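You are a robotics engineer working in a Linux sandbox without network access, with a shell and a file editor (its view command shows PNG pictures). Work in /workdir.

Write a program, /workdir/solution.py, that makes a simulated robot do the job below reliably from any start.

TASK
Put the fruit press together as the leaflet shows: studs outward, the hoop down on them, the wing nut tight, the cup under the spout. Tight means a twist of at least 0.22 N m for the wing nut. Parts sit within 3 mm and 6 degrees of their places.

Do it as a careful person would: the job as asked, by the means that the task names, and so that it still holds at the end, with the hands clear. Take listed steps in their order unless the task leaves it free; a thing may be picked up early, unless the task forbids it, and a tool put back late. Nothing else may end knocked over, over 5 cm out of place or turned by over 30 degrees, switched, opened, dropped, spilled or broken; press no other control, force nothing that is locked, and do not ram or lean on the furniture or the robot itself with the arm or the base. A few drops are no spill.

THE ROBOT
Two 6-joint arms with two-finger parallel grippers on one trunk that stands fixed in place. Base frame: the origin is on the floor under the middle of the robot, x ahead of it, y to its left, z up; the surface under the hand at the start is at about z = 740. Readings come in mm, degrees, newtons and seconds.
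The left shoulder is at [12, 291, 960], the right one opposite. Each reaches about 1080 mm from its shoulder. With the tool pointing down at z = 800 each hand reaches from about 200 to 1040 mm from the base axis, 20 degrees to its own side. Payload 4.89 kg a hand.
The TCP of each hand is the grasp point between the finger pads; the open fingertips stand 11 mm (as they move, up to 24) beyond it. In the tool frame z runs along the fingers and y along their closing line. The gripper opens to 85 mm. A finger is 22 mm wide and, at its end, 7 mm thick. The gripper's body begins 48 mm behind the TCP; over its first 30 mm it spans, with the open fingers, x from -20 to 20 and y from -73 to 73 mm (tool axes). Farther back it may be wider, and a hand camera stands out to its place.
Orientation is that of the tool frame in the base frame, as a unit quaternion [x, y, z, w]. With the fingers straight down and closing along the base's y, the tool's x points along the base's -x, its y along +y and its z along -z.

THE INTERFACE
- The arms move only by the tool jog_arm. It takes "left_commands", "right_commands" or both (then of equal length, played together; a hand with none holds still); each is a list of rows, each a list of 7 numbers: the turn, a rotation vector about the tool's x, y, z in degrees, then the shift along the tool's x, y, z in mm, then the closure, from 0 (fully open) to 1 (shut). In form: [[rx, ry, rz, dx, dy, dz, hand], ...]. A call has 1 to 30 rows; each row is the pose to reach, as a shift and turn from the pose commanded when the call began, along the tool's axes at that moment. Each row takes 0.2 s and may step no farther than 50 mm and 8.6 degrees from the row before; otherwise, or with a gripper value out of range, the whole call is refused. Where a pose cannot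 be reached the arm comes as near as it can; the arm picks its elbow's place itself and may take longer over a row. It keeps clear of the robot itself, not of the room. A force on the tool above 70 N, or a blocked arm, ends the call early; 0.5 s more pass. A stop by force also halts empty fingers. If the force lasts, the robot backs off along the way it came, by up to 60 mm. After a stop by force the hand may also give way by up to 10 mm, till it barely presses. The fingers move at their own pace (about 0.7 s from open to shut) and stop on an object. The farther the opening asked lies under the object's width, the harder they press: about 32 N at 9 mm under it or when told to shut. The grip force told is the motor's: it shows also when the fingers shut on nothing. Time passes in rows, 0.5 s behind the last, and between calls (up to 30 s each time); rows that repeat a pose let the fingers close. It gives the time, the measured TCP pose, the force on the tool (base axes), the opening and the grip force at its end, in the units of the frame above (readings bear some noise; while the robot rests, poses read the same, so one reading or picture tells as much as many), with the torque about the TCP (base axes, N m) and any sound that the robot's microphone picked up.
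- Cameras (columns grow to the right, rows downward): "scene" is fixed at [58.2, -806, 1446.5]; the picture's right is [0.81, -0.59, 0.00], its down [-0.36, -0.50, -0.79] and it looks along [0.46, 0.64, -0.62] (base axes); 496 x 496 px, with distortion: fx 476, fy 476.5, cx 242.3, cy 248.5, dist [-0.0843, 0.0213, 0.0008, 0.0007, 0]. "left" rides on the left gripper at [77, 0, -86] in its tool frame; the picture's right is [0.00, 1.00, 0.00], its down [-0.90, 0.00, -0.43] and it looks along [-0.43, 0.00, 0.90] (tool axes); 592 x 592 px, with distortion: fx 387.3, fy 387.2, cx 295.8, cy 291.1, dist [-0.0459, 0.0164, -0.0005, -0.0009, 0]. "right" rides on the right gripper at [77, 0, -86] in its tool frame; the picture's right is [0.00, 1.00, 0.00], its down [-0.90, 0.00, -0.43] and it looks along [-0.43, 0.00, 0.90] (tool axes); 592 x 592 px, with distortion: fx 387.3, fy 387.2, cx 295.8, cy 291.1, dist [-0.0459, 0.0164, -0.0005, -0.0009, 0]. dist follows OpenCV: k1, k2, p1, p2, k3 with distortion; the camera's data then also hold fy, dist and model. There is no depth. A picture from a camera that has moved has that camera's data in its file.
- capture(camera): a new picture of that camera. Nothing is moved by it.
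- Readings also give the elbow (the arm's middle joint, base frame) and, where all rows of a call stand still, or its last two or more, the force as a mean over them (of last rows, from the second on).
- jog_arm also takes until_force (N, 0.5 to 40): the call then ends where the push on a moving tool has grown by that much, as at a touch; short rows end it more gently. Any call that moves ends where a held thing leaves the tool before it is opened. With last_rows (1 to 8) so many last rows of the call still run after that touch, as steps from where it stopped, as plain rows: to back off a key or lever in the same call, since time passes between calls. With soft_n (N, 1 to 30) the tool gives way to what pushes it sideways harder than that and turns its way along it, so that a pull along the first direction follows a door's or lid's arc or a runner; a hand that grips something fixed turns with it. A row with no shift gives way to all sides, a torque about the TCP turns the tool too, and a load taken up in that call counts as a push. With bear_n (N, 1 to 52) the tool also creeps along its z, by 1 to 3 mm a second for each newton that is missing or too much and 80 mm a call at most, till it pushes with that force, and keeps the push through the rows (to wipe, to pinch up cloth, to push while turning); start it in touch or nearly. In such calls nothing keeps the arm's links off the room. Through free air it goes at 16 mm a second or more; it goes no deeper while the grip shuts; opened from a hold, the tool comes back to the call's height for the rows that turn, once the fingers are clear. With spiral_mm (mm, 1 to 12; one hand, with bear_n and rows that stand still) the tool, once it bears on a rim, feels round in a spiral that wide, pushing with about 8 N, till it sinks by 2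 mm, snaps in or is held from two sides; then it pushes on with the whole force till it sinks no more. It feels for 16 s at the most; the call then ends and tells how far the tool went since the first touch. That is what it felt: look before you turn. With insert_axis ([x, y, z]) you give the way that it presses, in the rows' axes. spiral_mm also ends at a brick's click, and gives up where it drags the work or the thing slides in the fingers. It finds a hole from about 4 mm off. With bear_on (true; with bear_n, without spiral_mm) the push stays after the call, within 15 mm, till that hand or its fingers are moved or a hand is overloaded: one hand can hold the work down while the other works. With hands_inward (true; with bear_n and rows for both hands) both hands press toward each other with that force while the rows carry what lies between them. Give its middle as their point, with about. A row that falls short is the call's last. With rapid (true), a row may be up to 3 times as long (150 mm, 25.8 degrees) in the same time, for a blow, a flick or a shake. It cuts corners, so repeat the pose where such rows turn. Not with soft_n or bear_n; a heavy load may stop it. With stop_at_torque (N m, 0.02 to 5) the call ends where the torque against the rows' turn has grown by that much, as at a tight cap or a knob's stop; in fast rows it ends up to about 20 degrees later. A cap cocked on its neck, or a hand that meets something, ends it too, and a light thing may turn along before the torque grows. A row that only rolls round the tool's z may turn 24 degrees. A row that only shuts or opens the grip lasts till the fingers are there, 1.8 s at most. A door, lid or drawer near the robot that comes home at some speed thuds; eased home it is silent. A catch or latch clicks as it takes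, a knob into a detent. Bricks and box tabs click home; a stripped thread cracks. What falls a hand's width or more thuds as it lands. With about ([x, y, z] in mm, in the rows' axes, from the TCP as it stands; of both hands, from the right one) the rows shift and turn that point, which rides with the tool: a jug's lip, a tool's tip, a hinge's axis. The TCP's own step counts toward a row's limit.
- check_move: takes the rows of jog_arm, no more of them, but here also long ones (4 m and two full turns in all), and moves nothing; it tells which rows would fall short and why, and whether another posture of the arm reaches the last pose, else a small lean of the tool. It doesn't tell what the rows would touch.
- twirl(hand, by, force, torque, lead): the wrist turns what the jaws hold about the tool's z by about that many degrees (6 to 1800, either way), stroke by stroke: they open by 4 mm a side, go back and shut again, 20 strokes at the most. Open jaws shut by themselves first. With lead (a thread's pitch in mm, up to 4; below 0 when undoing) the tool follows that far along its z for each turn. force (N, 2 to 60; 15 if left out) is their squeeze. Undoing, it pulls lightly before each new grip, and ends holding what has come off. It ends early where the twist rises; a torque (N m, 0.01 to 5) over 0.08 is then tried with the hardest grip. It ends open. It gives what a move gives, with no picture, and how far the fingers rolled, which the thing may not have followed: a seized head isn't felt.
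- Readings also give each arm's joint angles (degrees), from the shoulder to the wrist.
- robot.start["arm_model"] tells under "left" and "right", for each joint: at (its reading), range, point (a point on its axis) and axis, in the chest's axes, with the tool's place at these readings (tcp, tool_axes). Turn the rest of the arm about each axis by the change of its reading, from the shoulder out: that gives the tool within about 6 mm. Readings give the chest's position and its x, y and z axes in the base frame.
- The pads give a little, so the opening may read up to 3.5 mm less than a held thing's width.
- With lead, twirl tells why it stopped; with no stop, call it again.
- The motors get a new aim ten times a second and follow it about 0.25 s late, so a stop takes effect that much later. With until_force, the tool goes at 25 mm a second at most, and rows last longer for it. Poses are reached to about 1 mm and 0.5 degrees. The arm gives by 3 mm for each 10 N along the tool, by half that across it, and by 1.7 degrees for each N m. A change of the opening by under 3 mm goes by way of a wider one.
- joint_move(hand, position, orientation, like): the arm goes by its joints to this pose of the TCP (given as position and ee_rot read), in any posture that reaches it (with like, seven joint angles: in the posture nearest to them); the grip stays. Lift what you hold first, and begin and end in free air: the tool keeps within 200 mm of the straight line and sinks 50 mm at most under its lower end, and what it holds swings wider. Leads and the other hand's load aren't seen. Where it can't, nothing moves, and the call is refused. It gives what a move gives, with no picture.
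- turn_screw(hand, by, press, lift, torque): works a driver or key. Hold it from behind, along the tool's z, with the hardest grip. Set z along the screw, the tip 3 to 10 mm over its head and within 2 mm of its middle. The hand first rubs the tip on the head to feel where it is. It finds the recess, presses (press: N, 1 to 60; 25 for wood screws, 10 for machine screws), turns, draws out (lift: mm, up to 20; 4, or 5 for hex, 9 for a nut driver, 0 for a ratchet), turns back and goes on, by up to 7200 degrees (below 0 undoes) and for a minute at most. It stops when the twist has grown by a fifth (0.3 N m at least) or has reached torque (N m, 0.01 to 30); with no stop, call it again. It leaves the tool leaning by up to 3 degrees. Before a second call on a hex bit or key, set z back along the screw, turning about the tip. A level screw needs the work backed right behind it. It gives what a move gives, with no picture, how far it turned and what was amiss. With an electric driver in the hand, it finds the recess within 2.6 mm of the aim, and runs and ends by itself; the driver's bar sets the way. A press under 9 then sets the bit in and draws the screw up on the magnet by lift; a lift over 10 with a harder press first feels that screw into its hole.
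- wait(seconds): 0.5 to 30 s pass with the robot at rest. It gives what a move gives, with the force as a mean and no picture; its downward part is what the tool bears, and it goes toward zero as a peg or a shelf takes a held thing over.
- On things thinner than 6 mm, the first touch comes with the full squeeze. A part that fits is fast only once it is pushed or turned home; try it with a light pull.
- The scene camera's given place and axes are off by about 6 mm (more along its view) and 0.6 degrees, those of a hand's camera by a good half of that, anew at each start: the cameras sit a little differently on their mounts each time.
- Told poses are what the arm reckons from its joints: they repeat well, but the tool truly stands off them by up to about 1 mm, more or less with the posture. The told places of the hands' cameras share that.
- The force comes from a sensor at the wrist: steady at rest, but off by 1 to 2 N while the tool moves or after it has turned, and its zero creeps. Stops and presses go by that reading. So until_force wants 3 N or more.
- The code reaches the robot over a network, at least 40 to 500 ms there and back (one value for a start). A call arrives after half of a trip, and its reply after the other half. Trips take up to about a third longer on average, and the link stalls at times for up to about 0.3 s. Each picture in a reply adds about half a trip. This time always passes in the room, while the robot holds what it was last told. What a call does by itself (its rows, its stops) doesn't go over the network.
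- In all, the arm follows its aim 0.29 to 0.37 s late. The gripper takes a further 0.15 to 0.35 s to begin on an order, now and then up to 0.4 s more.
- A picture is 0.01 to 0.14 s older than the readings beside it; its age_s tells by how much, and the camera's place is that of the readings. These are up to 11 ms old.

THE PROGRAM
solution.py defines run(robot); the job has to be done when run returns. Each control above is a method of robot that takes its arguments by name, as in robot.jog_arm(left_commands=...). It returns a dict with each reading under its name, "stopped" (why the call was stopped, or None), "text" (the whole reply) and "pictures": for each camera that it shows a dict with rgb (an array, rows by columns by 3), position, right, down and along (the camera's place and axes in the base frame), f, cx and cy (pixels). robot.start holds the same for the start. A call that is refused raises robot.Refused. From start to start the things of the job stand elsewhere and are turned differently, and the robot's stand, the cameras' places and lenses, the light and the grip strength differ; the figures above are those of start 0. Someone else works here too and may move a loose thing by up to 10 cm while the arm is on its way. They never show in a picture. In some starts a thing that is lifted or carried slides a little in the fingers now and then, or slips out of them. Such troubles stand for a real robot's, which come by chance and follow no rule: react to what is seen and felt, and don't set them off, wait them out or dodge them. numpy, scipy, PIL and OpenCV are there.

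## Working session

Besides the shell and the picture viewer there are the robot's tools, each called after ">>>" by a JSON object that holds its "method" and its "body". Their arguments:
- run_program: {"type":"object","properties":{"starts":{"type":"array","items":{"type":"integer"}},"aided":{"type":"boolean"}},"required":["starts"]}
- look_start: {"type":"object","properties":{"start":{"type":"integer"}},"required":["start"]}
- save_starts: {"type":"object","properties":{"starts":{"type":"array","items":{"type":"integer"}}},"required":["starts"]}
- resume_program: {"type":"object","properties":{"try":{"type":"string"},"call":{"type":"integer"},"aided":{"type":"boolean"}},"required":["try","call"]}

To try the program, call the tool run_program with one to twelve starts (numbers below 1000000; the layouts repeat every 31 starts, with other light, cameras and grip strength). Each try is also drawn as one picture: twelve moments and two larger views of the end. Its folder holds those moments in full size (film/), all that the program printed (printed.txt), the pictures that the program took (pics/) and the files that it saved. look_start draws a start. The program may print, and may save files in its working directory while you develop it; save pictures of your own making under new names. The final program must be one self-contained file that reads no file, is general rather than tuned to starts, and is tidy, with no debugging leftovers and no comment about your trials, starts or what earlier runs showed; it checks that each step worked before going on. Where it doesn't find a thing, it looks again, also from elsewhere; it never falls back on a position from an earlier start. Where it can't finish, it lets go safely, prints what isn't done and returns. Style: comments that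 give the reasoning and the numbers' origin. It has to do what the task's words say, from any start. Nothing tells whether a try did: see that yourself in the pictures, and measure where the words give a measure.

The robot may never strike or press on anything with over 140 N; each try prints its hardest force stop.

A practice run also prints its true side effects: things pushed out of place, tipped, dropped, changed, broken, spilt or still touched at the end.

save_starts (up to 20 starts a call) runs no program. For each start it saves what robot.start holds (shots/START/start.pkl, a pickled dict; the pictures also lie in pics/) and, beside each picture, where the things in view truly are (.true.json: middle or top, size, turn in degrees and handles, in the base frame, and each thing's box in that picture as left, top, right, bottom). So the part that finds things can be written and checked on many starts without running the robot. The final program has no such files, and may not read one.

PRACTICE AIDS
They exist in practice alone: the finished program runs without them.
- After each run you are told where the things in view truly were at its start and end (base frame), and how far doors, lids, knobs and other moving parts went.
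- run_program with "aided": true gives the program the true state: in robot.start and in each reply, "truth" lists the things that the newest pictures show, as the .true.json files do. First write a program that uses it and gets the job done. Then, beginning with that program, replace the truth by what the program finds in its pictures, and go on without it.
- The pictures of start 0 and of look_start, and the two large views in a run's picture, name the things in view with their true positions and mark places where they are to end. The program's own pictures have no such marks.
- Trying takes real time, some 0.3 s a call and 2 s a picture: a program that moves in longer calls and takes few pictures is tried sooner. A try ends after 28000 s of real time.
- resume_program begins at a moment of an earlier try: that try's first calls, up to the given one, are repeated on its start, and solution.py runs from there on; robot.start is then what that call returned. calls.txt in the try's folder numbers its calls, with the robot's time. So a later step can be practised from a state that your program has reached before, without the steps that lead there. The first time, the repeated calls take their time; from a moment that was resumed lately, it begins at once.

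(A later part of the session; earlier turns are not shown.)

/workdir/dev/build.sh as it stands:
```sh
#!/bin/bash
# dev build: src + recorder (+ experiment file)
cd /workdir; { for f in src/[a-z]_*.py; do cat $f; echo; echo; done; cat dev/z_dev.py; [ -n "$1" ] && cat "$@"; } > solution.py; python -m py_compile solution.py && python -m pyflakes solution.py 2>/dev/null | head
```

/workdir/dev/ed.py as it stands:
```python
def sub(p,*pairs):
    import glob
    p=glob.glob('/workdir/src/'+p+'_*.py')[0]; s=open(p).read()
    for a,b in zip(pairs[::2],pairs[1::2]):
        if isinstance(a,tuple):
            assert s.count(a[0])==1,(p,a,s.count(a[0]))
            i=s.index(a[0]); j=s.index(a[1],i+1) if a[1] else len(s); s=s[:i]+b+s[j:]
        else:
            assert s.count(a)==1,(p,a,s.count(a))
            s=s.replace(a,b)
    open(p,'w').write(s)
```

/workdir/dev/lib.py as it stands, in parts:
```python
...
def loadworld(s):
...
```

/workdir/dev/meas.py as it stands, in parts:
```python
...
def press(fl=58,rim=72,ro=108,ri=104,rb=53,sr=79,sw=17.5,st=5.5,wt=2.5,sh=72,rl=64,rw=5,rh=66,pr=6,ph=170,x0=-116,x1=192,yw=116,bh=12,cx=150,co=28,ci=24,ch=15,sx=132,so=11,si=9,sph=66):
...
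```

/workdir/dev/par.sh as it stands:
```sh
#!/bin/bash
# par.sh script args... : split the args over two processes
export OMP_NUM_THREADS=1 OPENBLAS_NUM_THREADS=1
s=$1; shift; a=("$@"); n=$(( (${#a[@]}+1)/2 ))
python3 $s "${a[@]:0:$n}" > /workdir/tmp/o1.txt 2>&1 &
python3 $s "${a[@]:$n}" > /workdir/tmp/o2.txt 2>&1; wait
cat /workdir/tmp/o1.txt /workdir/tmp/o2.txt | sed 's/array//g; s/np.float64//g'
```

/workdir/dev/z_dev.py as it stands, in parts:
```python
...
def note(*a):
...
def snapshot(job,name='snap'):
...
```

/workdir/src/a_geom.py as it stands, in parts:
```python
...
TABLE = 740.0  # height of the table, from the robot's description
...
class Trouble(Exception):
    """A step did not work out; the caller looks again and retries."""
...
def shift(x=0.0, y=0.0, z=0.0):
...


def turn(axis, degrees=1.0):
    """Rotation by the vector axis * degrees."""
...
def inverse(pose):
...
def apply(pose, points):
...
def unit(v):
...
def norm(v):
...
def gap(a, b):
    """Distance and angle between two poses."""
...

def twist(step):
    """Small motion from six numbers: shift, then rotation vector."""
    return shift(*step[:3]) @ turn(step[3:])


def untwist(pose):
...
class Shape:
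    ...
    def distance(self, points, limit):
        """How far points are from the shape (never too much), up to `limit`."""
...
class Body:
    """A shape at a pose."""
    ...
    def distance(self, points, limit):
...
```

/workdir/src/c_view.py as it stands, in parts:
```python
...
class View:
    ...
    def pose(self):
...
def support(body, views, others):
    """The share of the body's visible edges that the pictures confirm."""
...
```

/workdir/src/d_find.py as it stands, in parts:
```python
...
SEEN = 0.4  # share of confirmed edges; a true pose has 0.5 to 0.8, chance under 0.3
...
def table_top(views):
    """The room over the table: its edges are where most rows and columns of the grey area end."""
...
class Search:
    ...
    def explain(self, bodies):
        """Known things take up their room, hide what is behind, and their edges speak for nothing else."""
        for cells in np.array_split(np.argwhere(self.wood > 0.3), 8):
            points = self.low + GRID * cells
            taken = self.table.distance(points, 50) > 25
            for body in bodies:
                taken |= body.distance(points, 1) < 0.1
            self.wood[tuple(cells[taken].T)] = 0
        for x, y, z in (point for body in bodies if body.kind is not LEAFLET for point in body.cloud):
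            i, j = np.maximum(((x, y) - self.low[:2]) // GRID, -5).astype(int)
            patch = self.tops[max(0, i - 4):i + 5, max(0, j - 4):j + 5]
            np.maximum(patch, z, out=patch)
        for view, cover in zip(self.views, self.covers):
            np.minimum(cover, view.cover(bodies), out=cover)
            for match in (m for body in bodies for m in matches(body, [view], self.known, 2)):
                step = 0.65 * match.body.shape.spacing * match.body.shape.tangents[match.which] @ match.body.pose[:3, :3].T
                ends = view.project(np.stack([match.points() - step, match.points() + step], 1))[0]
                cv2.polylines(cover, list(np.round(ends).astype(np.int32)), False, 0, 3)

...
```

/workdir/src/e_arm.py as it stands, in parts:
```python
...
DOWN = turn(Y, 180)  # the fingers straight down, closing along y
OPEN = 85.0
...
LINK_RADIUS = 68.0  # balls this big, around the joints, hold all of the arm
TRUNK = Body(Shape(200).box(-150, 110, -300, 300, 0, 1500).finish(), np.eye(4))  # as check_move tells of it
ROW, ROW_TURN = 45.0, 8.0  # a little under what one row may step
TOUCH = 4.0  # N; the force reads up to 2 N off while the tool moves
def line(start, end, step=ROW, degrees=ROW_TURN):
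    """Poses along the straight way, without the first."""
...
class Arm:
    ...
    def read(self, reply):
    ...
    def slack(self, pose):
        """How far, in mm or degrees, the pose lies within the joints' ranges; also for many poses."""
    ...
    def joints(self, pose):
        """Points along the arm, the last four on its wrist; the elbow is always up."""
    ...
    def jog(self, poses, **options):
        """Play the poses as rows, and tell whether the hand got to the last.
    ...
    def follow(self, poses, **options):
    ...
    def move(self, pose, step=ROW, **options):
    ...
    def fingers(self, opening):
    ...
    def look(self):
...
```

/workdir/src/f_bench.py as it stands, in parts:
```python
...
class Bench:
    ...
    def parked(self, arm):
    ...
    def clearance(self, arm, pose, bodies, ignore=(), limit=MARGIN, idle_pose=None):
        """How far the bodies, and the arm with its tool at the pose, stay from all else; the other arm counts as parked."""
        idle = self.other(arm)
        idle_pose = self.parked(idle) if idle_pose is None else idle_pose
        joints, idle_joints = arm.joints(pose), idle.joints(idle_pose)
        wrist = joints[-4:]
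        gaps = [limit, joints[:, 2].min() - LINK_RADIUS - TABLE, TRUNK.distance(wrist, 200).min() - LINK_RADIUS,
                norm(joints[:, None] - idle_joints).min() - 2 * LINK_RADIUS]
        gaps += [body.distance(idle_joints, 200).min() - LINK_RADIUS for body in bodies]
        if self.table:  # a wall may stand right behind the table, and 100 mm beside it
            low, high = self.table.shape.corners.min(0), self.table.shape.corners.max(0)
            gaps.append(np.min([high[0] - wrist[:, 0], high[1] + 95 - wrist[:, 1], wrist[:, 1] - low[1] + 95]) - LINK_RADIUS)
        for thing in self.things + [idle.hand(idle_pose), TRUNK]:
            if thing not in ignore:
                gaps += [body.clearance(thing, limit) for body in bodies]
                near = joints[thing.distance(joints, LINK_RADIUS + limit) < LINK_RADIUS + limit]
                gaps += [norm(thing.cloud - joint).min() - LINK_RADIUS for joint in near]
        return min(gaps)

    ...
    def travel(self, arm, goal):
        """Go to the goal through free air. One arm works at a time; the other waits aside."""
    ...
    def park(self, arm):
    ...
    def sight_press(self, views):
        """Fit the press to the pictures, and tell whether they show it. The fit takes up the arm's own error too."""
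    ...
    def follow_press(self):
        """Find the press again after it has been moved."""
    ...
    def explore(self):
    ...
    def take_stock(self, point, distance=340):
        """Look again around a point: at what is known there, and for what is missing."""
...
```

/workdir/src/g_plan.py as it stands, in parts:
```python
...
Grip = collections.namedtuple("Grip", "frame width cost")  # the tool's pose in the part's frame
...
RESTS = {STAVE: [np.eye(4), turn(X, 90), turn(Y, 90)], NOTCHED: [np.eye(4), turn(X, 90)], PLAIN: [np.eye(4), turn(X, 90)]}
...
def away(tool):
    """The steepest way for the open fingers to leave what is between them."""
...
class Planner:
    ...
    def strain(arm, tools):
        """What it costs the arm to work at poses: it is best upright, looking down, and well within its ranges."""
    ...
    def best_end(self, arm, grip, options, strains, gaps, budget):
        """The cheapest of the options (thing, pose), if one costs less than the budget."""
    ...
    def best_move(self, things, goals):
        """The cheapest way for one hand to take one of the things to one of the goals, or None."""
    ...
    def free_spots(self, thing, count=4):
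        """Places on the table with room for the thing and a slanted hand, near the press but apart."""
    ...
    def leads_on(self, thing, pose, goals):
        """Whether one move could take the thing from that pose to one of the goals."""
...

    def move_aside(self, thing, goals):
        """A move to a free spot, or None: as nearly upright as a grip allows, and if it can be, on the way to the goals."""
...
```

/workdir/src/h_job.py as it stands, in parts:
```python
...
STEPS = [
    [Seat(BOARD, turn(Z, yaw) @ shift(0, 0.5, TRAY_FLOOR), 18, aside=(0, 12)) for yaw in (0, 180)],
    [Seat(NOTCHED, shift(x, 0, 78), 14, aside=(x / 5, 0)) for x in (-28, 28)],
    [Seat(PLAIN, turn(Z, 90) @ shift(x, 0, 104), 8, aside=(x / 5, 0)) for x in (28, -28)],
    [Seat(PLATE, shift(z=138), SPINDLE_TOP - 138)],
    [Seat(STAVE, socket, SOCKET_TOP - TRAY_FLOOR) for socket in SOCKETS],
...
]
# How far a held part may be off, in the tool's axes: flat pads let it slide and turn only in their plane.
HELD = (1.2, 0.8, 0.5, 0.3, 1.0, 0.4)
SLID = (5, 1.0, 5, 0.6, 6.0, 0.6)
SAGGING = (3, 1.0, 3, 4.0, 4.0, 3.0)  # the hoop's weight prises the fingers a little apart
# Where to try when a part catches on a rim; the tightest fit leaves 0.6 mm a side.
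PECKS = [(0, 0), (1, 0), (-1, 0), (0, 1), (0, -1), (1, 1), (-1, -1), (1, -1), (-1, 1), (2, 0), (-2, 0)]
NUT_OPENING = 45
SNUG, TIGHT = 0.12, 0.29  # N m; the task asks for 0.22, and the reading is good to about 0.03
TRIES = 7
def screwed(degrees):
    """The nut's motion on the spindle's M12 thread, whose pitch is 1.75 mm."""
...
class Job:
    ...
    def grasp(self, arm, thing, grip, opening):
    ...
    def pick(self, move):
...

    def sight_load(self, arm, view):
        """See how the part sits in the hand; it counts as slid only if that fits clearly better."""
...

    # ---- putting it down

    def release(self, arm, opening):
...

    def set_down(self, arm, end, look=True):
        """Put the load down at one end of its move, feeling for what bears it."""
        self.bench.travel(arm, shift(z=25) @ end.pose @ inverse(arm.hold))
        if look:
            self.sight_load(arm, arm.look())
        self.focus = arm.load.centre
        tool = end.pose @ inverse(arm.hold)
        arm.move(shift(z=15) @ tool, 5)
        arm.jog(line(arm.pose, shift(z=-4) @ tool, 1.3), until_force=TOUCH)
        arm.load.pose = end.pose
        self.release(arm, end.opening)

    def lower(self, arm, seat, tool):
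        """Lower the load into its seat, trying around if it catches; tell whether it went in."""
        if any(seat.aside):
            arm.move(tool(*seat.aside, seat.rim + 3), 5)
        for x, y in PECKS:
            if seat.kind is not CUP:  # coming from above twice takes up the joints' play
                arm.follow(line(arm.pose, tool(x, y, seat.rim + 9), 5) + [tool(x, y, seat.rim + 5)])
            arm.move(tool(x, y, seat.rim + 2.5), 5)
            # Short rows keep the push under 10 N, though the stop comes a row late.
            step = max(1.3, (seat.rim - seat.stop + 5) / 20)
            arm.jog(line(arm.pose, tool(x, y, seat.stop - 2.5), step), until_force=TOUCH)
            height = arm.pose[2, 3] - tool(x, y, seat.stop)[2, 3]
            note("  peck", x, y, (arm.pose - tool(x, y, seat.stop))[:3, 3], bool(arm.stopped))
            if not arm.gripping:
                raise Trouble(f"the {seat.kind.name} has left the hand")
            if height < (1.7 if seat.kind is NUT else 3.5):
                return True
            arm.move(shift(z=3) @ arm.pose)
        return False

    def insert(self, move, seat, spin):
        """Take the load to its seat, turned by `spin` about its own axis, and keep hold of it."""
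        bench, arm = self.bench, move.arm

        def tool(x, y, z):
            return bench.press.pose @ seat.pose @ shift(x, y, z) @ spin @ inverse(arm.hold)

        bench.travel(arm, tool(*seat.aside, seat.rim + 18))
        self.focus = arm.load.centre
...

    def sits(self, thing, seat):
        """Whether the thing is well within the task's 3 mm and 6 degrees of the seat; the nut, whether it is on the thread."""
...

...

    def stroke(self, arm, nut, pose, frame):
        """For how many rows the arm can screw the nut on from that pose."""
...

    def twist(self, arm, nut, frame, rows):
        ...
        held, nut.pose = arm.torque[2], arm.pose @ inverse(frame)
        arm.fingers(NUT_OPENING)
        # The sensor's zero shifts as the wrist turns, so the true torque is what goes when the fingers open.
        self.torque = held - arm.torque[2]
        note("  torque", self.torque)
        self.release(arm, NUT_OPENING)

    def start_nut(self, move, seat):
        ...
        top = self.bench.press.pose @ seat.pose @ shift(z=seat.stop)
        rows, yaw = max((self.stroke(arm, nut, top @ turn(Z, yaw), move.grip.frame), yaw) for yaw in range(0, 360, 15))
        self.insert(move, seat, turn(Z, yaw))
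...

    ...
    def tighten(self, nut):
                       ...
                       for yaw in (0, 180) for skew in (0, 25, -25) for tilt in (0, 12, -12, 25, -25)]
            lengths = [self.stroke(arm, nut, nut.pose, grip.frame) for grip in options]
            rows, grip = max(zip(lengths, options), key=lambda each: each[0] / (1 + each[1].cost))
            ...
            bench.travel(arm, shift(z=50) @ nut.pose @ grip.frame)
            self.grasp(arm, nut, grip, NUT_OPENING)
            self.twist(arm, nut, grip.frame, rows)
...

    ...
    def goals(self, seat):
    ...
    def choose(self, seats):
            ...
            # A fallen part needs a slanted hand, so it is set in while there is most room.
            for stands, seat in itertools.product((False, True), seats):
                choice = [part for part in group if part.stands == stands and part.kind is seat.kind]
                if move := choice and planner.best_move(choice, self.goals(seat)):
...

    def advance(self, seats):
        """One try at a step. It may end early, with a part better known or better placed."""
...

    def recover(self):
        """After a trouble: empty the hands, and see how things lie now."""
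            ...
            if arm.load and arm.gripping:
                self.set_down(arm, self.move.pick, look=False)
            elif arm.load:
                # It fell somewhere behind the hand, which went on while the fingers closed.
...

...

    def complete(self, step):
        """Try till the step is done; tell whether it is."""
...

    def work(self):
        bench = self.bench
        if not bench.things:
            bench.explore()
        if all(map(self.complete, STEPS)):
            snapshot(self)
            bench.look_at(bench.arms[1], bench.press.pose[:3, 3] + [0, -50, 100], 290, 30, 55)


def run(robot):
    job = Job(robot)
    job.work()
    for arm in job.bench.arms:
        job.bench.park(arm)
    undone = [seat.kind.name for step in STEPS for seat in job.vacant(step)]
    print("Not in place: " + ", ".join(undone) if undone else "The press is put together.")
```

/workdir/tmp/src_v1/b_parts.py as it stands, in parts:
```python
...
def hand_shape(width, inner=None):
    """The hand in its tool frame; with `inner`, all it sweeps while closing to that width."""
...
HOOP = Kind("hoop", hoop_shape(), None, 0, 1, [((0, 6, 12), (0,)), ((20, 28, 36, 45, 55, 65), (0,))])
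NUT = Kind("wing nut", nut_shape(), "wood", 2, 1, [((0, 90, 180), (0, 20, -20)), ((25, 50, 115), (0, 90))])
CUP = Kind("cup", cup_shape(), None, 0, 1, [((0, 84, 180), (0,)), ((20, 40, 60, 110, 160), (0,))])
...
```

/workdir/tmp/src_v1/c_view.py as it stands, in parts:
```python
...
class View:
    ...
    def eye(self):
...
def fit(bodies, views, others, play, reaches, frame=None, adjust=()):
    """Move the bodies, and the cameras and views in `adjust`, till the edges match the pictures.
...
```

```bash
cd /workdir; python - <<'E'
exec(open('dev/ed.py').read())
sub('h',
('# How far a held part may be off','SAGGING ='),'''# How far a held part may be off: level with the pads, across them, and upward.
HELD = (1.2, 0.8, 0.5, 0.5, 1.0, 0.4)
SLID = (3, 1.0, 3, 1.5, 3.0, 0.6)
''',
'NUT_OPENING = 45\n','NUT_PLAY = 20  # by so much the fingers open around the nut\n',
('    def sight_load(','    # ---- putting it down'),'''    def sight_load(self, arm, view, felt=False):
        """See how the part sits in the hand.

        One picture hardly tells a part that hangs lower from one that has swung, so
        a slide must fit clearly better; unless the part's height has just been felt.
        """
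        thing, things, up = arm.load, self.bench.things, away(arm.pose)
        pivot, before = arm.pose @ shift(z=15), arm.pose @ arm.hold
        pivot[:3, 0], pivot[:3, 2] = np.cross(pivot[:3, 1], up), up
        loose = np.array(SAGGING if thing.kind is HOOP else SLID) * (1, 1, 0.15 if felt else 1, 1, 1, 1)
        guesses = [(0, 0, HELD, 6)] + [(drop, swung, loose, 12) for drop in ((0,) if felt else (0, 4, 9))
                                       for swung in (0, 4, -4, 9, -9, 16, -16)]
        fits = []
        for drop, swung, play, reach in guesses:
            thing.pose = pivot @ shift(z=-drop) @ turn(Y, swung) @ inverse(pivot) @ before
            fit([thing], [view], things, play, (reach, 4, 3), pivot)
            doubt = 0.04 * (play is loose) + 0.006 * gap(thing.pose, before)[0]
            fits.append((support(thing, [view], things) - doubt * (0.3 if felt else 1), thing.pose))
        share, thing.pose = max(fits, key=lambda each: each[0])
        note("  load", untwist(inverse(pivot) @ thing.pose @ inverse(before) @ pivot), share, fits[0][0], "SLID" * bool(share > fits[0][0]))
        if share < SEEN:
            thing.pose = before
            raise Trouble(f"the {thing.kind.name} has shifted in the hand")
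        arm.hold = inverse(arm.pose) @ thing.pose

''',
('    def set_down(','    def sits('),'''    def set_down(self, arm, end, look=True):
        """Put the load down at one end of a move, feeling for what bears it."""
        self.bench.travel(arm, shift(z=30) @ end.pose @ inverse(arm.hold))
        if look:
            self.sight_load(arm, arm.look())
        self.focus = arm.load.centre
        tool = end.pose @ inverse(arm.hold)
        arm.move(shift(z=20) @ tool, 5)
        arm.jog(line(arm.pose, shift(z=-5) @ tool, 1.3), until_force=TOUCH)
        arm.load.pose = end.pose
        self.release(arm, end.opening)

    def peck(self, arm, seat, tool):
        """Lower the load till it touches; tell how far above the end of its way that is."""
        if seat.kind is not CUP:  # coming from above twice takes up the joints' play
            arm.follow(line(arm.pose, tool(seat.rim + 11), 5) + [tool(seat.rim + 7.5)])
        arm.move(tool(seat.rim + (2.5 if seat.kind is CUP else 5)), 5)
        # Short rows keep the push under 10 N, though the stop comes a row late.
        arm.jog(line(arm.pose, tool(seat.stop - 2.5), max(1.3, (seat.rim - seat.stop + 7.5) / 20)), until_force=TOUCH)
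        if not arm.gripping:
            raise Trouble(f"the {seat.kind.name} has left the hand")
        return arm.pose[2, 3] - tool(seat.stop)[2, 3]

    def insert(self, move, seat, spin):
        """Take the load to its seat, turned by `spin` about its own axis, and keep hold of it."""
        bench, arm = self.bench, move.arm

        def tool(x, y, z):
            return bench.press.pose @ seat.pose @ shift(x, y, z) @ spin @ inverse(arm.hold)

        bench.travel(arm, tool(*seat.aside, seat.rim + 18))
        self.focus = arm.load.centre
        depth, felt = seat.rim - seat.stop, False
        for pecks in (PECKS[:3], PECKS[:5], PECKS):
            view = arm.look()
            if not bench.sight_press([view]):
                self.focus = None
                raise Trouble("the press is not where it was")
            self.sight_load(arm, view, felt)
            if not self.planner.feasible(arm, tool(0, 0, seat.stop)):
                raise Trouble(f"the {seat.kind.name} has shifted in the hand")
            if any(seat.aside):
                arm.move(tool(*seat.aside, seat.rim + 3), 5)
            for x, y in pecks:
                height = self.peck(arm, seat, functools.partial(tool, x, y))
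                note("  peck", x, y, (arm.pose - tool(x, y, seat.stop))[:3, 3], bool(arm.stopped))
                if height < min(6.5, 0.55 * depth):
                    return
                arm.move(shift(z=3) @ arm.pose)
                # A touch higher up than the rim tells by how much the part has slid down.
                felt = height > depth - 1.5
                if height > depth + 1.5:
                    arm.hold = inverse(arm.pose) @ shift(z=depth - height) @ arm.pose @ arm.hold
                    break
            arm.move(tool(*seat.aside, seat.rim + 3), 5)
            arm.move(tool(*seat.aside, seat.rim + 12), 5)
        raise Trouble(f"the {seat.kind.name} does not go in")

''',
('    def stroke(','    def twist('),'''    def stroke(self, arm, nut, pose, grip):
        """For how many rows the arm can screw the nut on from that pose."""
        hand = hand_shape(round(grip.width + NUT_PLAY), round(grip.width))
        for k in range(45):
            tool = pose @ screwed(k * ROW_TURN) @ grip.frame
            if min(arm.slack(tool), arm.slack(shift(z=50) @ tool)) < 3:
                break
            if k % 3 == 0 and self.bench.clearance(arm, tool, [Body(hand, tool)], [nut], 3) < 3:
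                break
        return k - 1

''',
'        arm.fingers(NUT_OPENING)\n','        arm.fingers(arm.width + NUT_PLAY)\n',
'        self.release(arm, NUT_OPENING)\n','        self.release(arm, arm.opening)\n',
'top @ turn(Z, yaw), move.grip.frame), yaw)','top @ turn(Z, yaw), move.grip), yaw)',
'self.stroke(arm, nut, nut.pose, grip.frame)','self.stroke(arm, nut, nut.pose, grip)',
'self.grasp(arm, nut, grip, NUT_OPENING)','self.grasp(arm, nut, grip, grip.width + NUT_PLAY)',
'''            for stands, seat in itertools.product((False, True), seats):
''','''            for stands, seat in [(False, seat) for seat in seats] + [(True, seats[0])]:
''',
'''                self.set_down(arm, self.move.pick, look=False)
''','''                self.set_down(arm, self.planner.refuge(arm) or self.move.pick, look=False)
''',
('    def complete(',None),'''    def work(self):
        """Go through the steps in their order, till all are done or one has been tried too often."""
        self.bench.explore()
        troubled, tries = False, collections.Counter()
        while (seats := next(filter(None, map(self.vacant, STEPS)), None)) and tries[tuple(seats)] < TRIES:
            try:
                if troubled:
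                    self.recover()
                    troubled = False
                snapshot(self)
                tries[tuple(seats)] += self.advance(seats) or 0.5
            except (Trouble, self.robot.Refused) as trouble:
                print(f"Trying again: {trouble}.")
                note("TROUBLE", trouble)
                troubled = True
                tries[tuple(seats)] += 1
                if self.move:
                    self.planner.failures[self.move.arm, id(self.move.grip)] += 1

    def stand_back(self):
        self.empty_hands()
        for arm in sorted(self.bench.arms, key=lambda arm: -arm.pose[2, 3]):
            self.bench.park(arm)


def run(robot):
    job = Job(robot)
    for stage in (job.work, job.stand_back):
        try:
            stage()
        except (Trouble, robot.Refused) as trouble:
            print(f"Giving up: {trouble}.")
    undone = [seat.kind.name for step in STEPS for seat in step if not job.filled(seat)]
    print("Not done: " + ", ".join(undone) if undone else "The press is put together.")
''',
('    def recover(','    def work('),'''    def empty_hands(self):
        bench = self.bench
        for arm in bench.arms:
            if arm.load and arm.gripping:
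                self.set_down(arm, self.planner.refuge(arm) or self.move.pick, look=False)
            elif arm.load:
                # It fell somewhere behind the hand, which went on while the fingers closed.
                back = self.move.pick.pose[:3, 3] - arm.pose[:3, 3]
                self.focus = np.r_[arm.pose[:2, 3] + unit(back[:2]) * min(norm(back[:2]), 80), TABLE + 40]
                bench.things.remove(arm.load)
                arm.load = None
            elif arm.opening < OPEN:
                self.release(arm, arm.width + 8 * arm.gripping)

    def recover(self):
        """After a trouble, see how things lie now."""
        self.empty_hands()
        if self.focus is None:
            self.bench.follow_press()
        else:
            self.bench.take_stock(self.focus)

    def filled(self, seat):
        return any(thing.seat is seat for thing in self.bench.things) and (seat.kind is not NUT or self.tight)

    def vacant(self, seats):
        """The seats that are still to be filled, the farthest first: it leaves the hand least choice."""
        return sorted((seat for seat in seats if not self.filled(seat)),
                      key=lambda seat: -apply(self.bench.press.pose @ seat.pose, seat.kind.shape.centre)[0])

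''',
'tries[tuple(seats)] < TRIES','tries[frozenset(seats)] < TRIES',
'tries[tuple(seats)] += self','tries[frozenset(seats)] += self',
'tries[tuple(seats)] += 1','tries[frozenset(seats)] += 1',
)
sub('g',
('    def move_aside(',None),'''    def rests(self, thing):
        """For each attitude to put the thing down in, its poses on the free spots."""
        spots = self.free_spots(thing)
        for rest in RESTS.get(thing.kind, [np.eye(4)]):
            rest = shift(*-apply(rest, thing.shape.centre)[:2], -Body(thing.shape, rest).bottom) @ rest
            yield [shift(*spot) @ turn(Z, yaw) @ rest for spot in spots for yaw in range(0, 360, 30)]

    def move_aside(self, thing, goals):
        """A move to a free spot, or None: as nearly upright as a grip allows, and if it can be, on the way to the goals."""
        for places in self.rests(thing):
            places = places[::1 if thing.kind.fold else 12]
            for choice in ([place for place in places if goals and self.leads_on(thing, place, goals)], places):
                if move := choice and self.best_move([thing], choice):
                    return move
        return None

    def refuge(self, arm):
        """A free spot for what the arm holds, as it holds it; or None."""
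        grip = Grip(inverse(arm.hold), arm.width, 0)
        for places in filter(None, self.rests(arm.load)):
            strains = self.strain(arm, np.array(places) @ grip.frame)
            if end := self.best_end(arm, grip, [(arm.load, place) for place in places], strains, (5,), 1000):
                return end
        return None

    def feasible(self, arm, tool):
        """Whether the hand, shut on its load, can be at that pose."""
        return arm.slack(tool) > 0 and self.bench.clearance(arm, tool, [arm.hand(tool)], [arm.load], 1) > -1.5
''')
E
cat tmp/far.py | head -30; dev/par.sh tmp/pl.py 6 12 16 26 | cut -c1-110
```

```text
exec(open('/workdir/dev/lib.py').read())
class R: pass
for s in sys.argv[1:]:
    D,C,V,W=loadworld(s); r=R(); r.start=D['start']
    job=Job(r); b=job.bench; b.things=W; b.press=W[0]; b.table=table_top(V); b.middle=W[0].pose[:3,3]
    for a in b.arms: a.pose=shift(400, b.middle[1] / 2 + 520 * a.side, TABLE + 360) @ DOWN; a.load=None
    print('start',s,b.press.pose[:3,3],heading(b.press.pose[:,0]))
    for t in W: 
        if t.kind is not STAVE: print('  ',t.kind.name,t.centre,round(heading(t.pose[:,0])))
    P=job.planner
    for seats in STEPS:
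        for seat in sorted(seats, key=lambda seat: -apply(b.press.pose @ seat.pose, seat.kind.shape.centre)[0]):
            goal=b.press.pose@seat.pose@shift(z=seat.stop); ok=[]
            for a in b.arms:
                for g in grips(seat.kind):
                    opts=sorted([(P.strain(a,p@g.frame),None,p) for p in alike(seat.kind,goal)],key=lambda e:e[0])
                    e=P.best_end(a,g,opts,(4,2),1000)
                    if e: ok.append((round(e.cost+g.cost),a.name[0],g.width,round(angle(g.frame[:3,2],-Z))))
            print(seat.kind.name,len(ok),sorted(ok)[:4])
            t=Thing(seat.kind,b.press.pose@seat.pose); t.seat=seat; b.things.append(t)
Still running in the background as job /tmp/bash_jobs.1000/404d6e3765ed (pid 6834).
```

```bash
cd /workdir; cat tmp/o1.txt tmp/o2.txt | sed 's/array//g; s/np.float64//g' | cut -c1-110
```

```text
start 6
  ASIDE  half-ro r c54 15.1 [ 0. 30. 24.] tilt 45 45 open 35 23 h no free way for the right arm t 8.9 0.1
  ASIDE  half-ro r c30 29.4 [ 0. 34. 19.] tilt 15 15 open 49 37 h no free way for the right arm t 8.6 0.1
  ASIDE  half-ro r c26 29.4 [ 0. 34. 19.] tilt 15 15 open 49 37 h no free way for the right arm t 8.2 0.1
  ASIDE  half-ro r c26 29.4 [ 0. 34. 19.] tilt 15 15 open 49 37 h no free way for the right arm t 8.4 0.1
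  ASIDE  half-ro r c26 29.4 [ 0. 34. 19.] tilt 15 15 open 49 37 h no free way for the right arm t 8.7 0.1
  ASIDE  half-ro r c26 29.4 [ 0. 34. 19.] tilt 15 15 open 49 37 h no free way for the right arm t 8.7 0.1
  ASIDE  half-ro r c26 29.4 [ 0. 34. 19.] tilt 15 15 open 49 37 h no free way for the right arm t 8.4 0.1
  ASIDE  notched r c44 24 [ 0. 44. 16.] tilt 15 15 open 44 32 h no free way for the right arm t 50.2 0.1
  ASIDE  notched r c33 24 [ 0.  0. 16.] tilt 15 15 open 44 32 h no free way for the right arm t 54.3 0.1
  ASIDE  notched r c30 24 [ 0.  0. 16.] tilt 15 15 open 44 32 h no free way for the right arm t 52.6 0.1
  ASIDE  notched r c30 24 [ 0.  0. 16.] tilt 15 15 open 44 32 h no free way for the right arm t 57.3 0.1
  ASIDE  notched r c30 24 [ 0.  0. 16.] tilt 15 15 open 44 32 h no free way for the right arm t 55.9 0.1
  ASIDE  notched r c30 24 [ 0.  0. 16.] tilt 15 15 open 44 32 h no free way for the right arm t 55.7 0.1
  ASIDE  notched r c30 24 [ 0.  0. 16.] tilt 15 15 open 44 32 h no free way for the right arm t 59.2 0.1
 NONE plain block 2 40.7
 NONE pressure plate 1 9.9
  ASIDE  stave l c68 31.4 [ 0.  5. 18.] tilt 60 60 open 51 39 h no free way for the left arm t 84.6 0.1
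start 16
 NONE half-round board 2 6.4
 NONE notched block 2 57.7
 NONE plain block 2 82.0
 NONE pressure plate 1 12.5
  ASIDE  stave l c50 31.4 [ 0.  2. 49.] tilt 45 45 open 51 39 h no free way for the left arm t 52.6 0.1
  ASIDE  stave l c64 31.4 [ 0. -5. 49.] tilt 60 60 open 51 39 h no free way for the left arm t 43.5 0.1
  ASIDE  stave l c32 9.8 [ 0.  0. 72.] tilt 15 15 open 30 18 h no free way for the left arm t 34.2 0.1
  ASIDE  stave l c28 9.8 [ 0.  0. 72.] tilt 15 15 open 30 18 h no free way for the left arm t 34.2 0.1
  ASIDE  stave l c28 9.8 [ 0.  0. 72.] tilt 15 15 open 30 18 h no free way for the left arm t 33.8 0.1
  ASIDE  stave l c28 9.8 [ 0.  0. 72.] tilt 15 15 open 30 18 h no free way for the left arm t 34.1 0.1
  ASIDE  stave l c28 9.8 [ 0.  0. 72.] tilt 15 15 open 30 18 h no free way for the left arm t 35.7 0.1
  ASIDE  stave l c28 9.8 [ 0.  0. 72.] tilt 15 15 open 30 18 h no free way for the left arm t 36.1 0.1
  ASIDE  stave l c28 9.8 [ 0.  0. 72.] tilt 15 15 open 30 18 h no free way for the left arm t 36.9 0.1
  ASIDE  stave l c28 9.8 [ 0.  0. 72.] tilt 15 15 open 30 18 h no free way for the left arm t 37.6 0.1
  ASIDE  stave l c28 9.8 [ 0.  0. 72.] tilt 15 15 open 30 18 h no free way for the left arm t 38.4 0.1
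```

```bash
cd /workdir; kill -- -$(cat /tmp/bash_jobs.1000/404d6e3765ed/pid); cat > tmp/t.py <<'E'
exec(open('/workdir/dev/lib.py').read())
class R: pass
D,C,V,W=loadworld(6); r=R(); r.start=D['start']
job=Job(r); b=job.bench; b.things=W; b.press=W[0]; b.table=table_top(V); b.middle=W[0].pose[:3,3]
for a in b.arms: a.pose=b.parked(a); print(a.base, a.joints(a.pose).round())
a=b.arms[1]; pose=shift(*b.press.pose[:3,3]+[0,0,250])@DOWN
print(b.clearance(a,pose,[a.hand(pose)]), b.clearance(a,a.pose,[a.hand()]))
print(norm(a.joints(pose)[:,None]-b.arms[0].joints(b.arms[0].pose)).min())
print(r.start['arm_model']['left'])
E
timeout 100 python tmp/t.py
```

```text
[ 60.2 420.1 960. ] [[ 135.  309.  960.]
 [ 106.  290. 1038.]
 [  78.  270. 1115.]
 [  49.  251. 1193.]
 [  20.  232. 1271.]
 [  -8.  212. 1348.]
 [ -83.  324. 1348.]
 [ -18.  367. 1347.]
 [  47.  411. 1346.]
 [ 112.  455. 1345.]
 [ 177.  499. 1343.]
 [ 242.  543. 1342.]
 [ 280.  487. 1342.]
 [ 317.  432. 1342.]
 [ 400.  487. 1342.]]
[  60.2 -419.9  960. ] [[ 151. -322.  960.]
 [ 129. -301. 1039.]
 [ 107. -280. 1119.]
 [  84. -259. 1198.]
 [  62. -239. 1277.]
 [  40. -218. 1357.]
 [ -52. -316. 1357.]
 [   6. -369. 1354.]
 [  63. -423. 1351.]
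 [ 121. -476. 1348.]
 [ 178. -529. 1345.]
 [ 236. -583. 1342.]
 [ 281. -534. 1342.]
 [ 327. -485. 1342.]
 [ 400. -553. 1342.]]
-14.790874720257747 -47.312560128117475
538.6154281008735
{'at': [1.53, 15.6, 0.0, 93.06, 108.63, 90.02, 1.52], 'range': [[-170.0, 170.0], [-95.0, 112.0], [0.0, 0.0], [2.0, 164.0], [-66.0, 273.0], [-170.0, 170.0], [-175.0, 175.0]], 'point': [[60.0, 420.0, 0.0], [56.3, 282.0, 0.0], [56.3, 282.0, 0.0], [174.1, 409.9, 409.3], [545.4, 400.0, 283.9], [542.0, 273.1, 283.9], [641.9, 270.4, 183.9]], 'axis': [[0.0, 0.0, -1.0], [0.0267, 0.9996, 0.0], [0.0, 0.0, 0.0], [0.0267, 0.9996, 0.0], [-0.0267, -0.9996, 0.0], [0.9996, -0.0267, -0.0006], [0.0006, -0.0003, 1.0]], 'slides': [False, False, False, False, False, False, False], 'tcp': [641.8, 270.5, 41.8], 'tool_axes': [[-1.0, 0.0002, 0.0006], [0.0002, 1.0, 0.0003], [-0.0006, 0.0003, -1.0]]}
```

```bash
cd /workdir; python - <<'E'
exec(open('dev/ed.py').read())
sub('f','''        gaps += [body.distance(idle_joints, 200).min() - LINK_RADIUS for body in bodies]
''','''        for body in bodies:
            gaps += [body.distance(idle_joints, 200).min() - LINK_RADIUS, TRUNK.distance(body.cloud, limit).min()]
''','[idle.hand(idle_pose), TRUNK]:','[idle.hand(idle_pose)]:')
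E
timeout 500 dev/par.sh tmp/pl.py 6 12 16 26 | cut -c1-110 | sed 's/  */ /g'
```

```text
start 6
 half-ro r c58 15.1 [ 8. 30. 22.] tilt 30 30 open 35 19 h 242 t 1.2 0.3
 ASIDE half-ro r c32 29.4 [ 0. 34. 21.] tilt 30 30 open 49 37 h 122 t 1.1 0.1
 half-ro r c27 29.4 [ 0. 30. 19.] tilt 15 15 open 49 37 h 242 t 0.0 0.3
 notched r c30 24 [ 0. -44. 21.] tilt 15 15 open 44 32 h 244 t 0.7 0.3
 notched r c27 24 [ 0. 44. 21.] tilt 0 0 open 44 32 h 185 t 0.2 0.2
 plain b r c39 24 [ 0. 44. 16.] tilt 30 30 open 44 32 h 277 t 0.4 0.9
 plain b r c26 24 [ 0. -34. 21.] tilt 15 15 open 44 32 h 244 t 0.2 0.3
 pressur r c32 32 [ 0. 0. 11.] tilt 15 15 open 52 40 h 233 t 0.2 0.3
 stave r c46 31.4 [ 0. 0. 80.] tilt 30 30 open 51 39 h 280 t 0.5 0.2
 stave l c45 9.8 [ 0. 0. 86.] tilt 45 45 open 30 18 h 283 t 0.2 0.2
 stave r c43 9.8 [ 0. 0. 79.] tilt 30 30 open 30 18 h 300 t 0.1 0.3
 stave l c37 9.8 [ 0. 0. 79.] tilt 30 30 open 30 18 h 220 t 0.1 0.2
 ASIDE stave l c22 9.8 [ 0. 0. 72.] tilt 0 0 open 30 18 h 136 t 3.6 0.1
 stave r c40 9.8 [ 0. 0. 76.] tilt 30 30 open 30 18 h 297 t 0.1 0.3
 stave l c30 9.8 [ 0. 0. 86.] tilt 15 15 open 30 18 h 289 t 0.2 0.2
 stave r c31 9.8 [ 0. 0. 79.] tilt 0 0 open 30 18 h 293 t 0.1 0.3
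 stave r c30 9.8 [ 0. 0. 79.] tilt 15 15 open 30 18 h 282 t 0.0 0.3
 stave l c32 9.8 [ 0. 0. 79.] tilt 15 15 open 30 18 h 302 t 0.1 0.2
 stave l c49 31.4 [ 0. 5. 49.] tilt 30 30 open 51 35 h 269 t 0.2 0.8
 hoop l c65 3 [ 8. 89. 10.] tilt 45 45 open 23 11 h 230 t 0.3 0.2
 wing nu r c32 24.6 [0. 0. 4.] tilt 15 15 open 45 33 h 227 t 0.3 0.1
 cup r c32 54.5 [ 0. 0. 15.] tilt 15 15 open 74 62 h 134 t 1.7 0.2
start 12
 half-ro l c27 29.4 [ 0. 30. 19.] tilt 15 15 open 49 37 h 242 t 0.1 0.3
 half-ro l c27 29.4 [ 0. 34. 16.] tilt 0 0 open 49 37 h 240 t 0.1 0.6
 notched l c27 24 [ 0. 44. 21.] tilt 0 0 open 44 32 h 245 t 1.0 0.3
 notched r c27 24 [ 0. -44. 21.] tilt 0 0 open 44 32 h 165 t 1.0 0.3
 plain b l c24 24 [ 0. 34. 17.] tilt 0 0 open 44 32 h 241 t 0.5 0.3
 plain b l c25 24 [ 0. 44. 21.] tilt 0 0 open 44 32 h 245 t 0.5 0.5
 pressur l c26 32 [0. 0. 8.] tilt 0 0 open 52 40 h 231 t 0.1 0.2
 stave l c19 9.8 [ 0. 0. 72.] tilt 0 0 open 30 18 h 256 t 3.1 0.2
 FALLEN stave l c67 31.4 [ 0. 5. 80.] tilt 38 45 open 51 35 h 287 t 0.7 0.3
 stave l c23 9.8 [ 0. 0. 79.] tilt 15 15 open 30 18 h 302 t 0.1 0.2
 stave l c24 9.8 [ 0. 0. 79.] tilt 0 0 open 30 18 h 283 t 0.1 0.3
 stave l c25 9.8 [ 0. 0. 79.] tilt 0 0 open 30 18 h 303 t 0.1 0.2
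 stave l c24 9.8 [ 0. 0. 79.] tilt 0 0 open 30 18 h 263 t 0.1 0.3
 stave l c24 9.8 [ 0. 0. 79.] tilt 15 15 open 30 18 h 292 t 0.1 0.2
 stave l c23 9.8 [ 0. 0. 79.] tilt 15 15 open 30 18 h 282 t 0.1 0.3
 stave l c25 9.8 [ 0. 0. 79.] tilt 15 15 open 30 18 h 302 t 0.2 0.3
 stave l c20 9.8 [ 0. 0. 72.] tilt 0 0 open 30 18 h 276 t 0.0 0.4
 hoop l c62 3 [ 8. 89. 10.] tilt 45 45 open 23 11 h 347 t 0.9 0.7
 wing nu l c27 24.6 [0. 0. 4.] tilt 0 0 open 45 33 h 225 t 0.5 0.2
 cup l c33 54.5 [ 0. 0. 15.] tilt 15 15 open 74 62 h 134 t 4.3 0.3
start 16
 ASIDE half-ro r c33 15.1 [ 0. 30. 19.] tilt 15 15 open 35 23 h 67 t 2.5 0.1
 half-ro l c72 15.1 [ 0. 30. 24.] tilt 45 45 open 35 19 h 261 t 0.5 1.2
 half-ro r c36 29.4 [ 0. 30. 22.] tilt 30 30 open 49 37 h 242 t 0.1 0.9
 notched r c42 24 [ 0. -44. 21.] tilt 30 30 open 44 32 h 162 t 1.1 0.2
 ASIDE notched r c52 29.6 [ 8. 0. 33.] tilt 30 30 open 50 38 h 134 t 6.2 0.2
 notched r c38 24 [ 0. -44. 16.] tilt 30 30 open 44 32 h 237 t 0.1 0.9
 plain b l c27 24 [ 0. -34. 17.] tilt 0 0 open 44 32 h 241 t 0.7 0.3
 plain b l c31 24 [ 0. 44. 21.] tilt 15 15 open 44 32 h 244 t 0.1 0.9
 pressur l c26 32 [0. 0. 8.] tilt 0 0 open 52 40 h 231 t 0.3 0.4
 stave l c30 9.8 [ 0. 0. 72.] tilt 30 30 open 30 18 h 273 t 0.4 0.1
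 stave l c34 9.8 [ 0. 0. 79.] tilt 30 30 open 30 18 h 310 t 0.2 0.5
 stave l c27 9.8 [ 0. 0. 76.] tilt 15 15 open 30 18 h 259 t 0.1 0.2
 stave l c26 9.8 [ 0. 0. 79.] tilt 15 15 open 30 18 h 302 t 0.1 0.5
 stave l c25 9.8 [ 0. 0. 79.] tilt 0 0 open 30 18 h 223 t 0.1 0.1
 stave l c26 9.8 [ 0. 0. 79.] tilt 0 0 open 30 18 h 303 t 0.1 0.2
 stave l c24 9.8 [ 0. 0. 79.] tilt 0 0 open 30 18 h 283 t 0.1 0.2
 stave l c24 9.8 [ 0. 0. 79.] tilt 15 15 open 30 18 h 262 t 0.1 0.2
 stave l c24 9.8 [ 0. 0. 76.] tilt 0 0 open 30 18 h 300 t 0.1 0.2
 stave l c20 9.8 [ 0. 0. 72.] tilt 0 0 open 30 18 h 276 t 0.0 0.4
 hoop l c63 3 [-8. 89. 10.] tilt 45 45 open 23 11 h 247 t 0.7 0.3
 wing nu l c28 24.6 [0. 0. 4.] tilt 15 15 open 45 33 h 247 t 0.5 0.6
 cup r c34 54.5 [ 0. 0. 15.] tilt 15 15 open 74 62 h 134 t 2.1 0.2
start 26
 half-ro r c26 29.4 [ 0. 34. 16.] tilt 0 0 open 49 37 h 240 t 0.1 0.3
 half-ro r c27 29.4 [ 0. 34. 16.] tilt 0 0 open 49 37 h 239 t 0.1 0.4
 notched r c27 24 [ 0. -44. 21.] tilt 0 0 open 44 32 h 245 t 1.2 0.3
 notched r c27 24 [ 0. 44. 21.] tilt 0 0 open 44 32 h 165 t 1.3 0.2
 plain b r c24 24 [ 0. -34. 17.] tilt 0 0 open 44 32 h 261 t 0.4 0.4
 plain b r c25 24 [ 0. 34. 17.] tilt 0 0 open 44 32 h 241 t 0.5 0.2
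 ASIDE FALLEN pressur r c59 31.4 [ 0. 0. 18.] tilt 18 60 open 51 39 h 230 t 2.0 0.5
 pressur l c27 32 [0. 0. 8.] tilt 0 0 open 52 40 h 231 t 0.1 0.2
 stave l c20 9.8 [ 0. 0. 72.] tilt 0 0 open 30 18 h 216 t 0.0 0.1
 stave l c24 9.8 [ 0. 0. 79.] tilt 15 15 open 30 18 h 262 t 0.2 0.3
 stave l c24 9.8 [ 0. 0. 79.] tilt 15 15 open 30 18 h 302 t 0.1 0.2
 stave l c25 9.8 [ 0. 0. 79.] tilt 0 0 open 30 18 h 263 t 0.2 0.2
 stave l c27 9.8 [ 0. 0. 79.] tilt 15 15 open 30 18 h 302 t 0.4 0.3
 stave r c26 9.8 [ 0. 0. 79.] tilt 15 15 open 30 18 h 302 t 0.3 0.4
 stave l c25 9.8 [ 0. 0. 79.] tilt 15 15 open 30 18 h 302 t 0.2 0.4
 stave l c24 9.8 [ 0. 0. 79.] tilt 15 15 open 30 18 h 302 t 0.1 0.3
 stave l c28 9.8 [ 0. 0. 76.] tilt 15 15 open 30 18 h 279 t 0.4 0.2
 stave l c37 9.8 [ 0. 0. 86.] tilt 30 30 open 30 18 h 307 t 2.0 0.2
 hoop l c63 3 [-8. 89. 10.] tilt 45 45 open 23 11 h 247 t 1.3 0.2
 wing nu l c29 24.6 [0. 0. 4.] tilt 0 0 open 45 33 h 228 t 0.5 0.2
 cup r c32 54.5 [ 0. 0. 15.] tilt 15 15 open 74 62 h 134 t 3.4 0.3
```

```bash
cd /workdir; dev/build.sh
```

```text
(no output)
```

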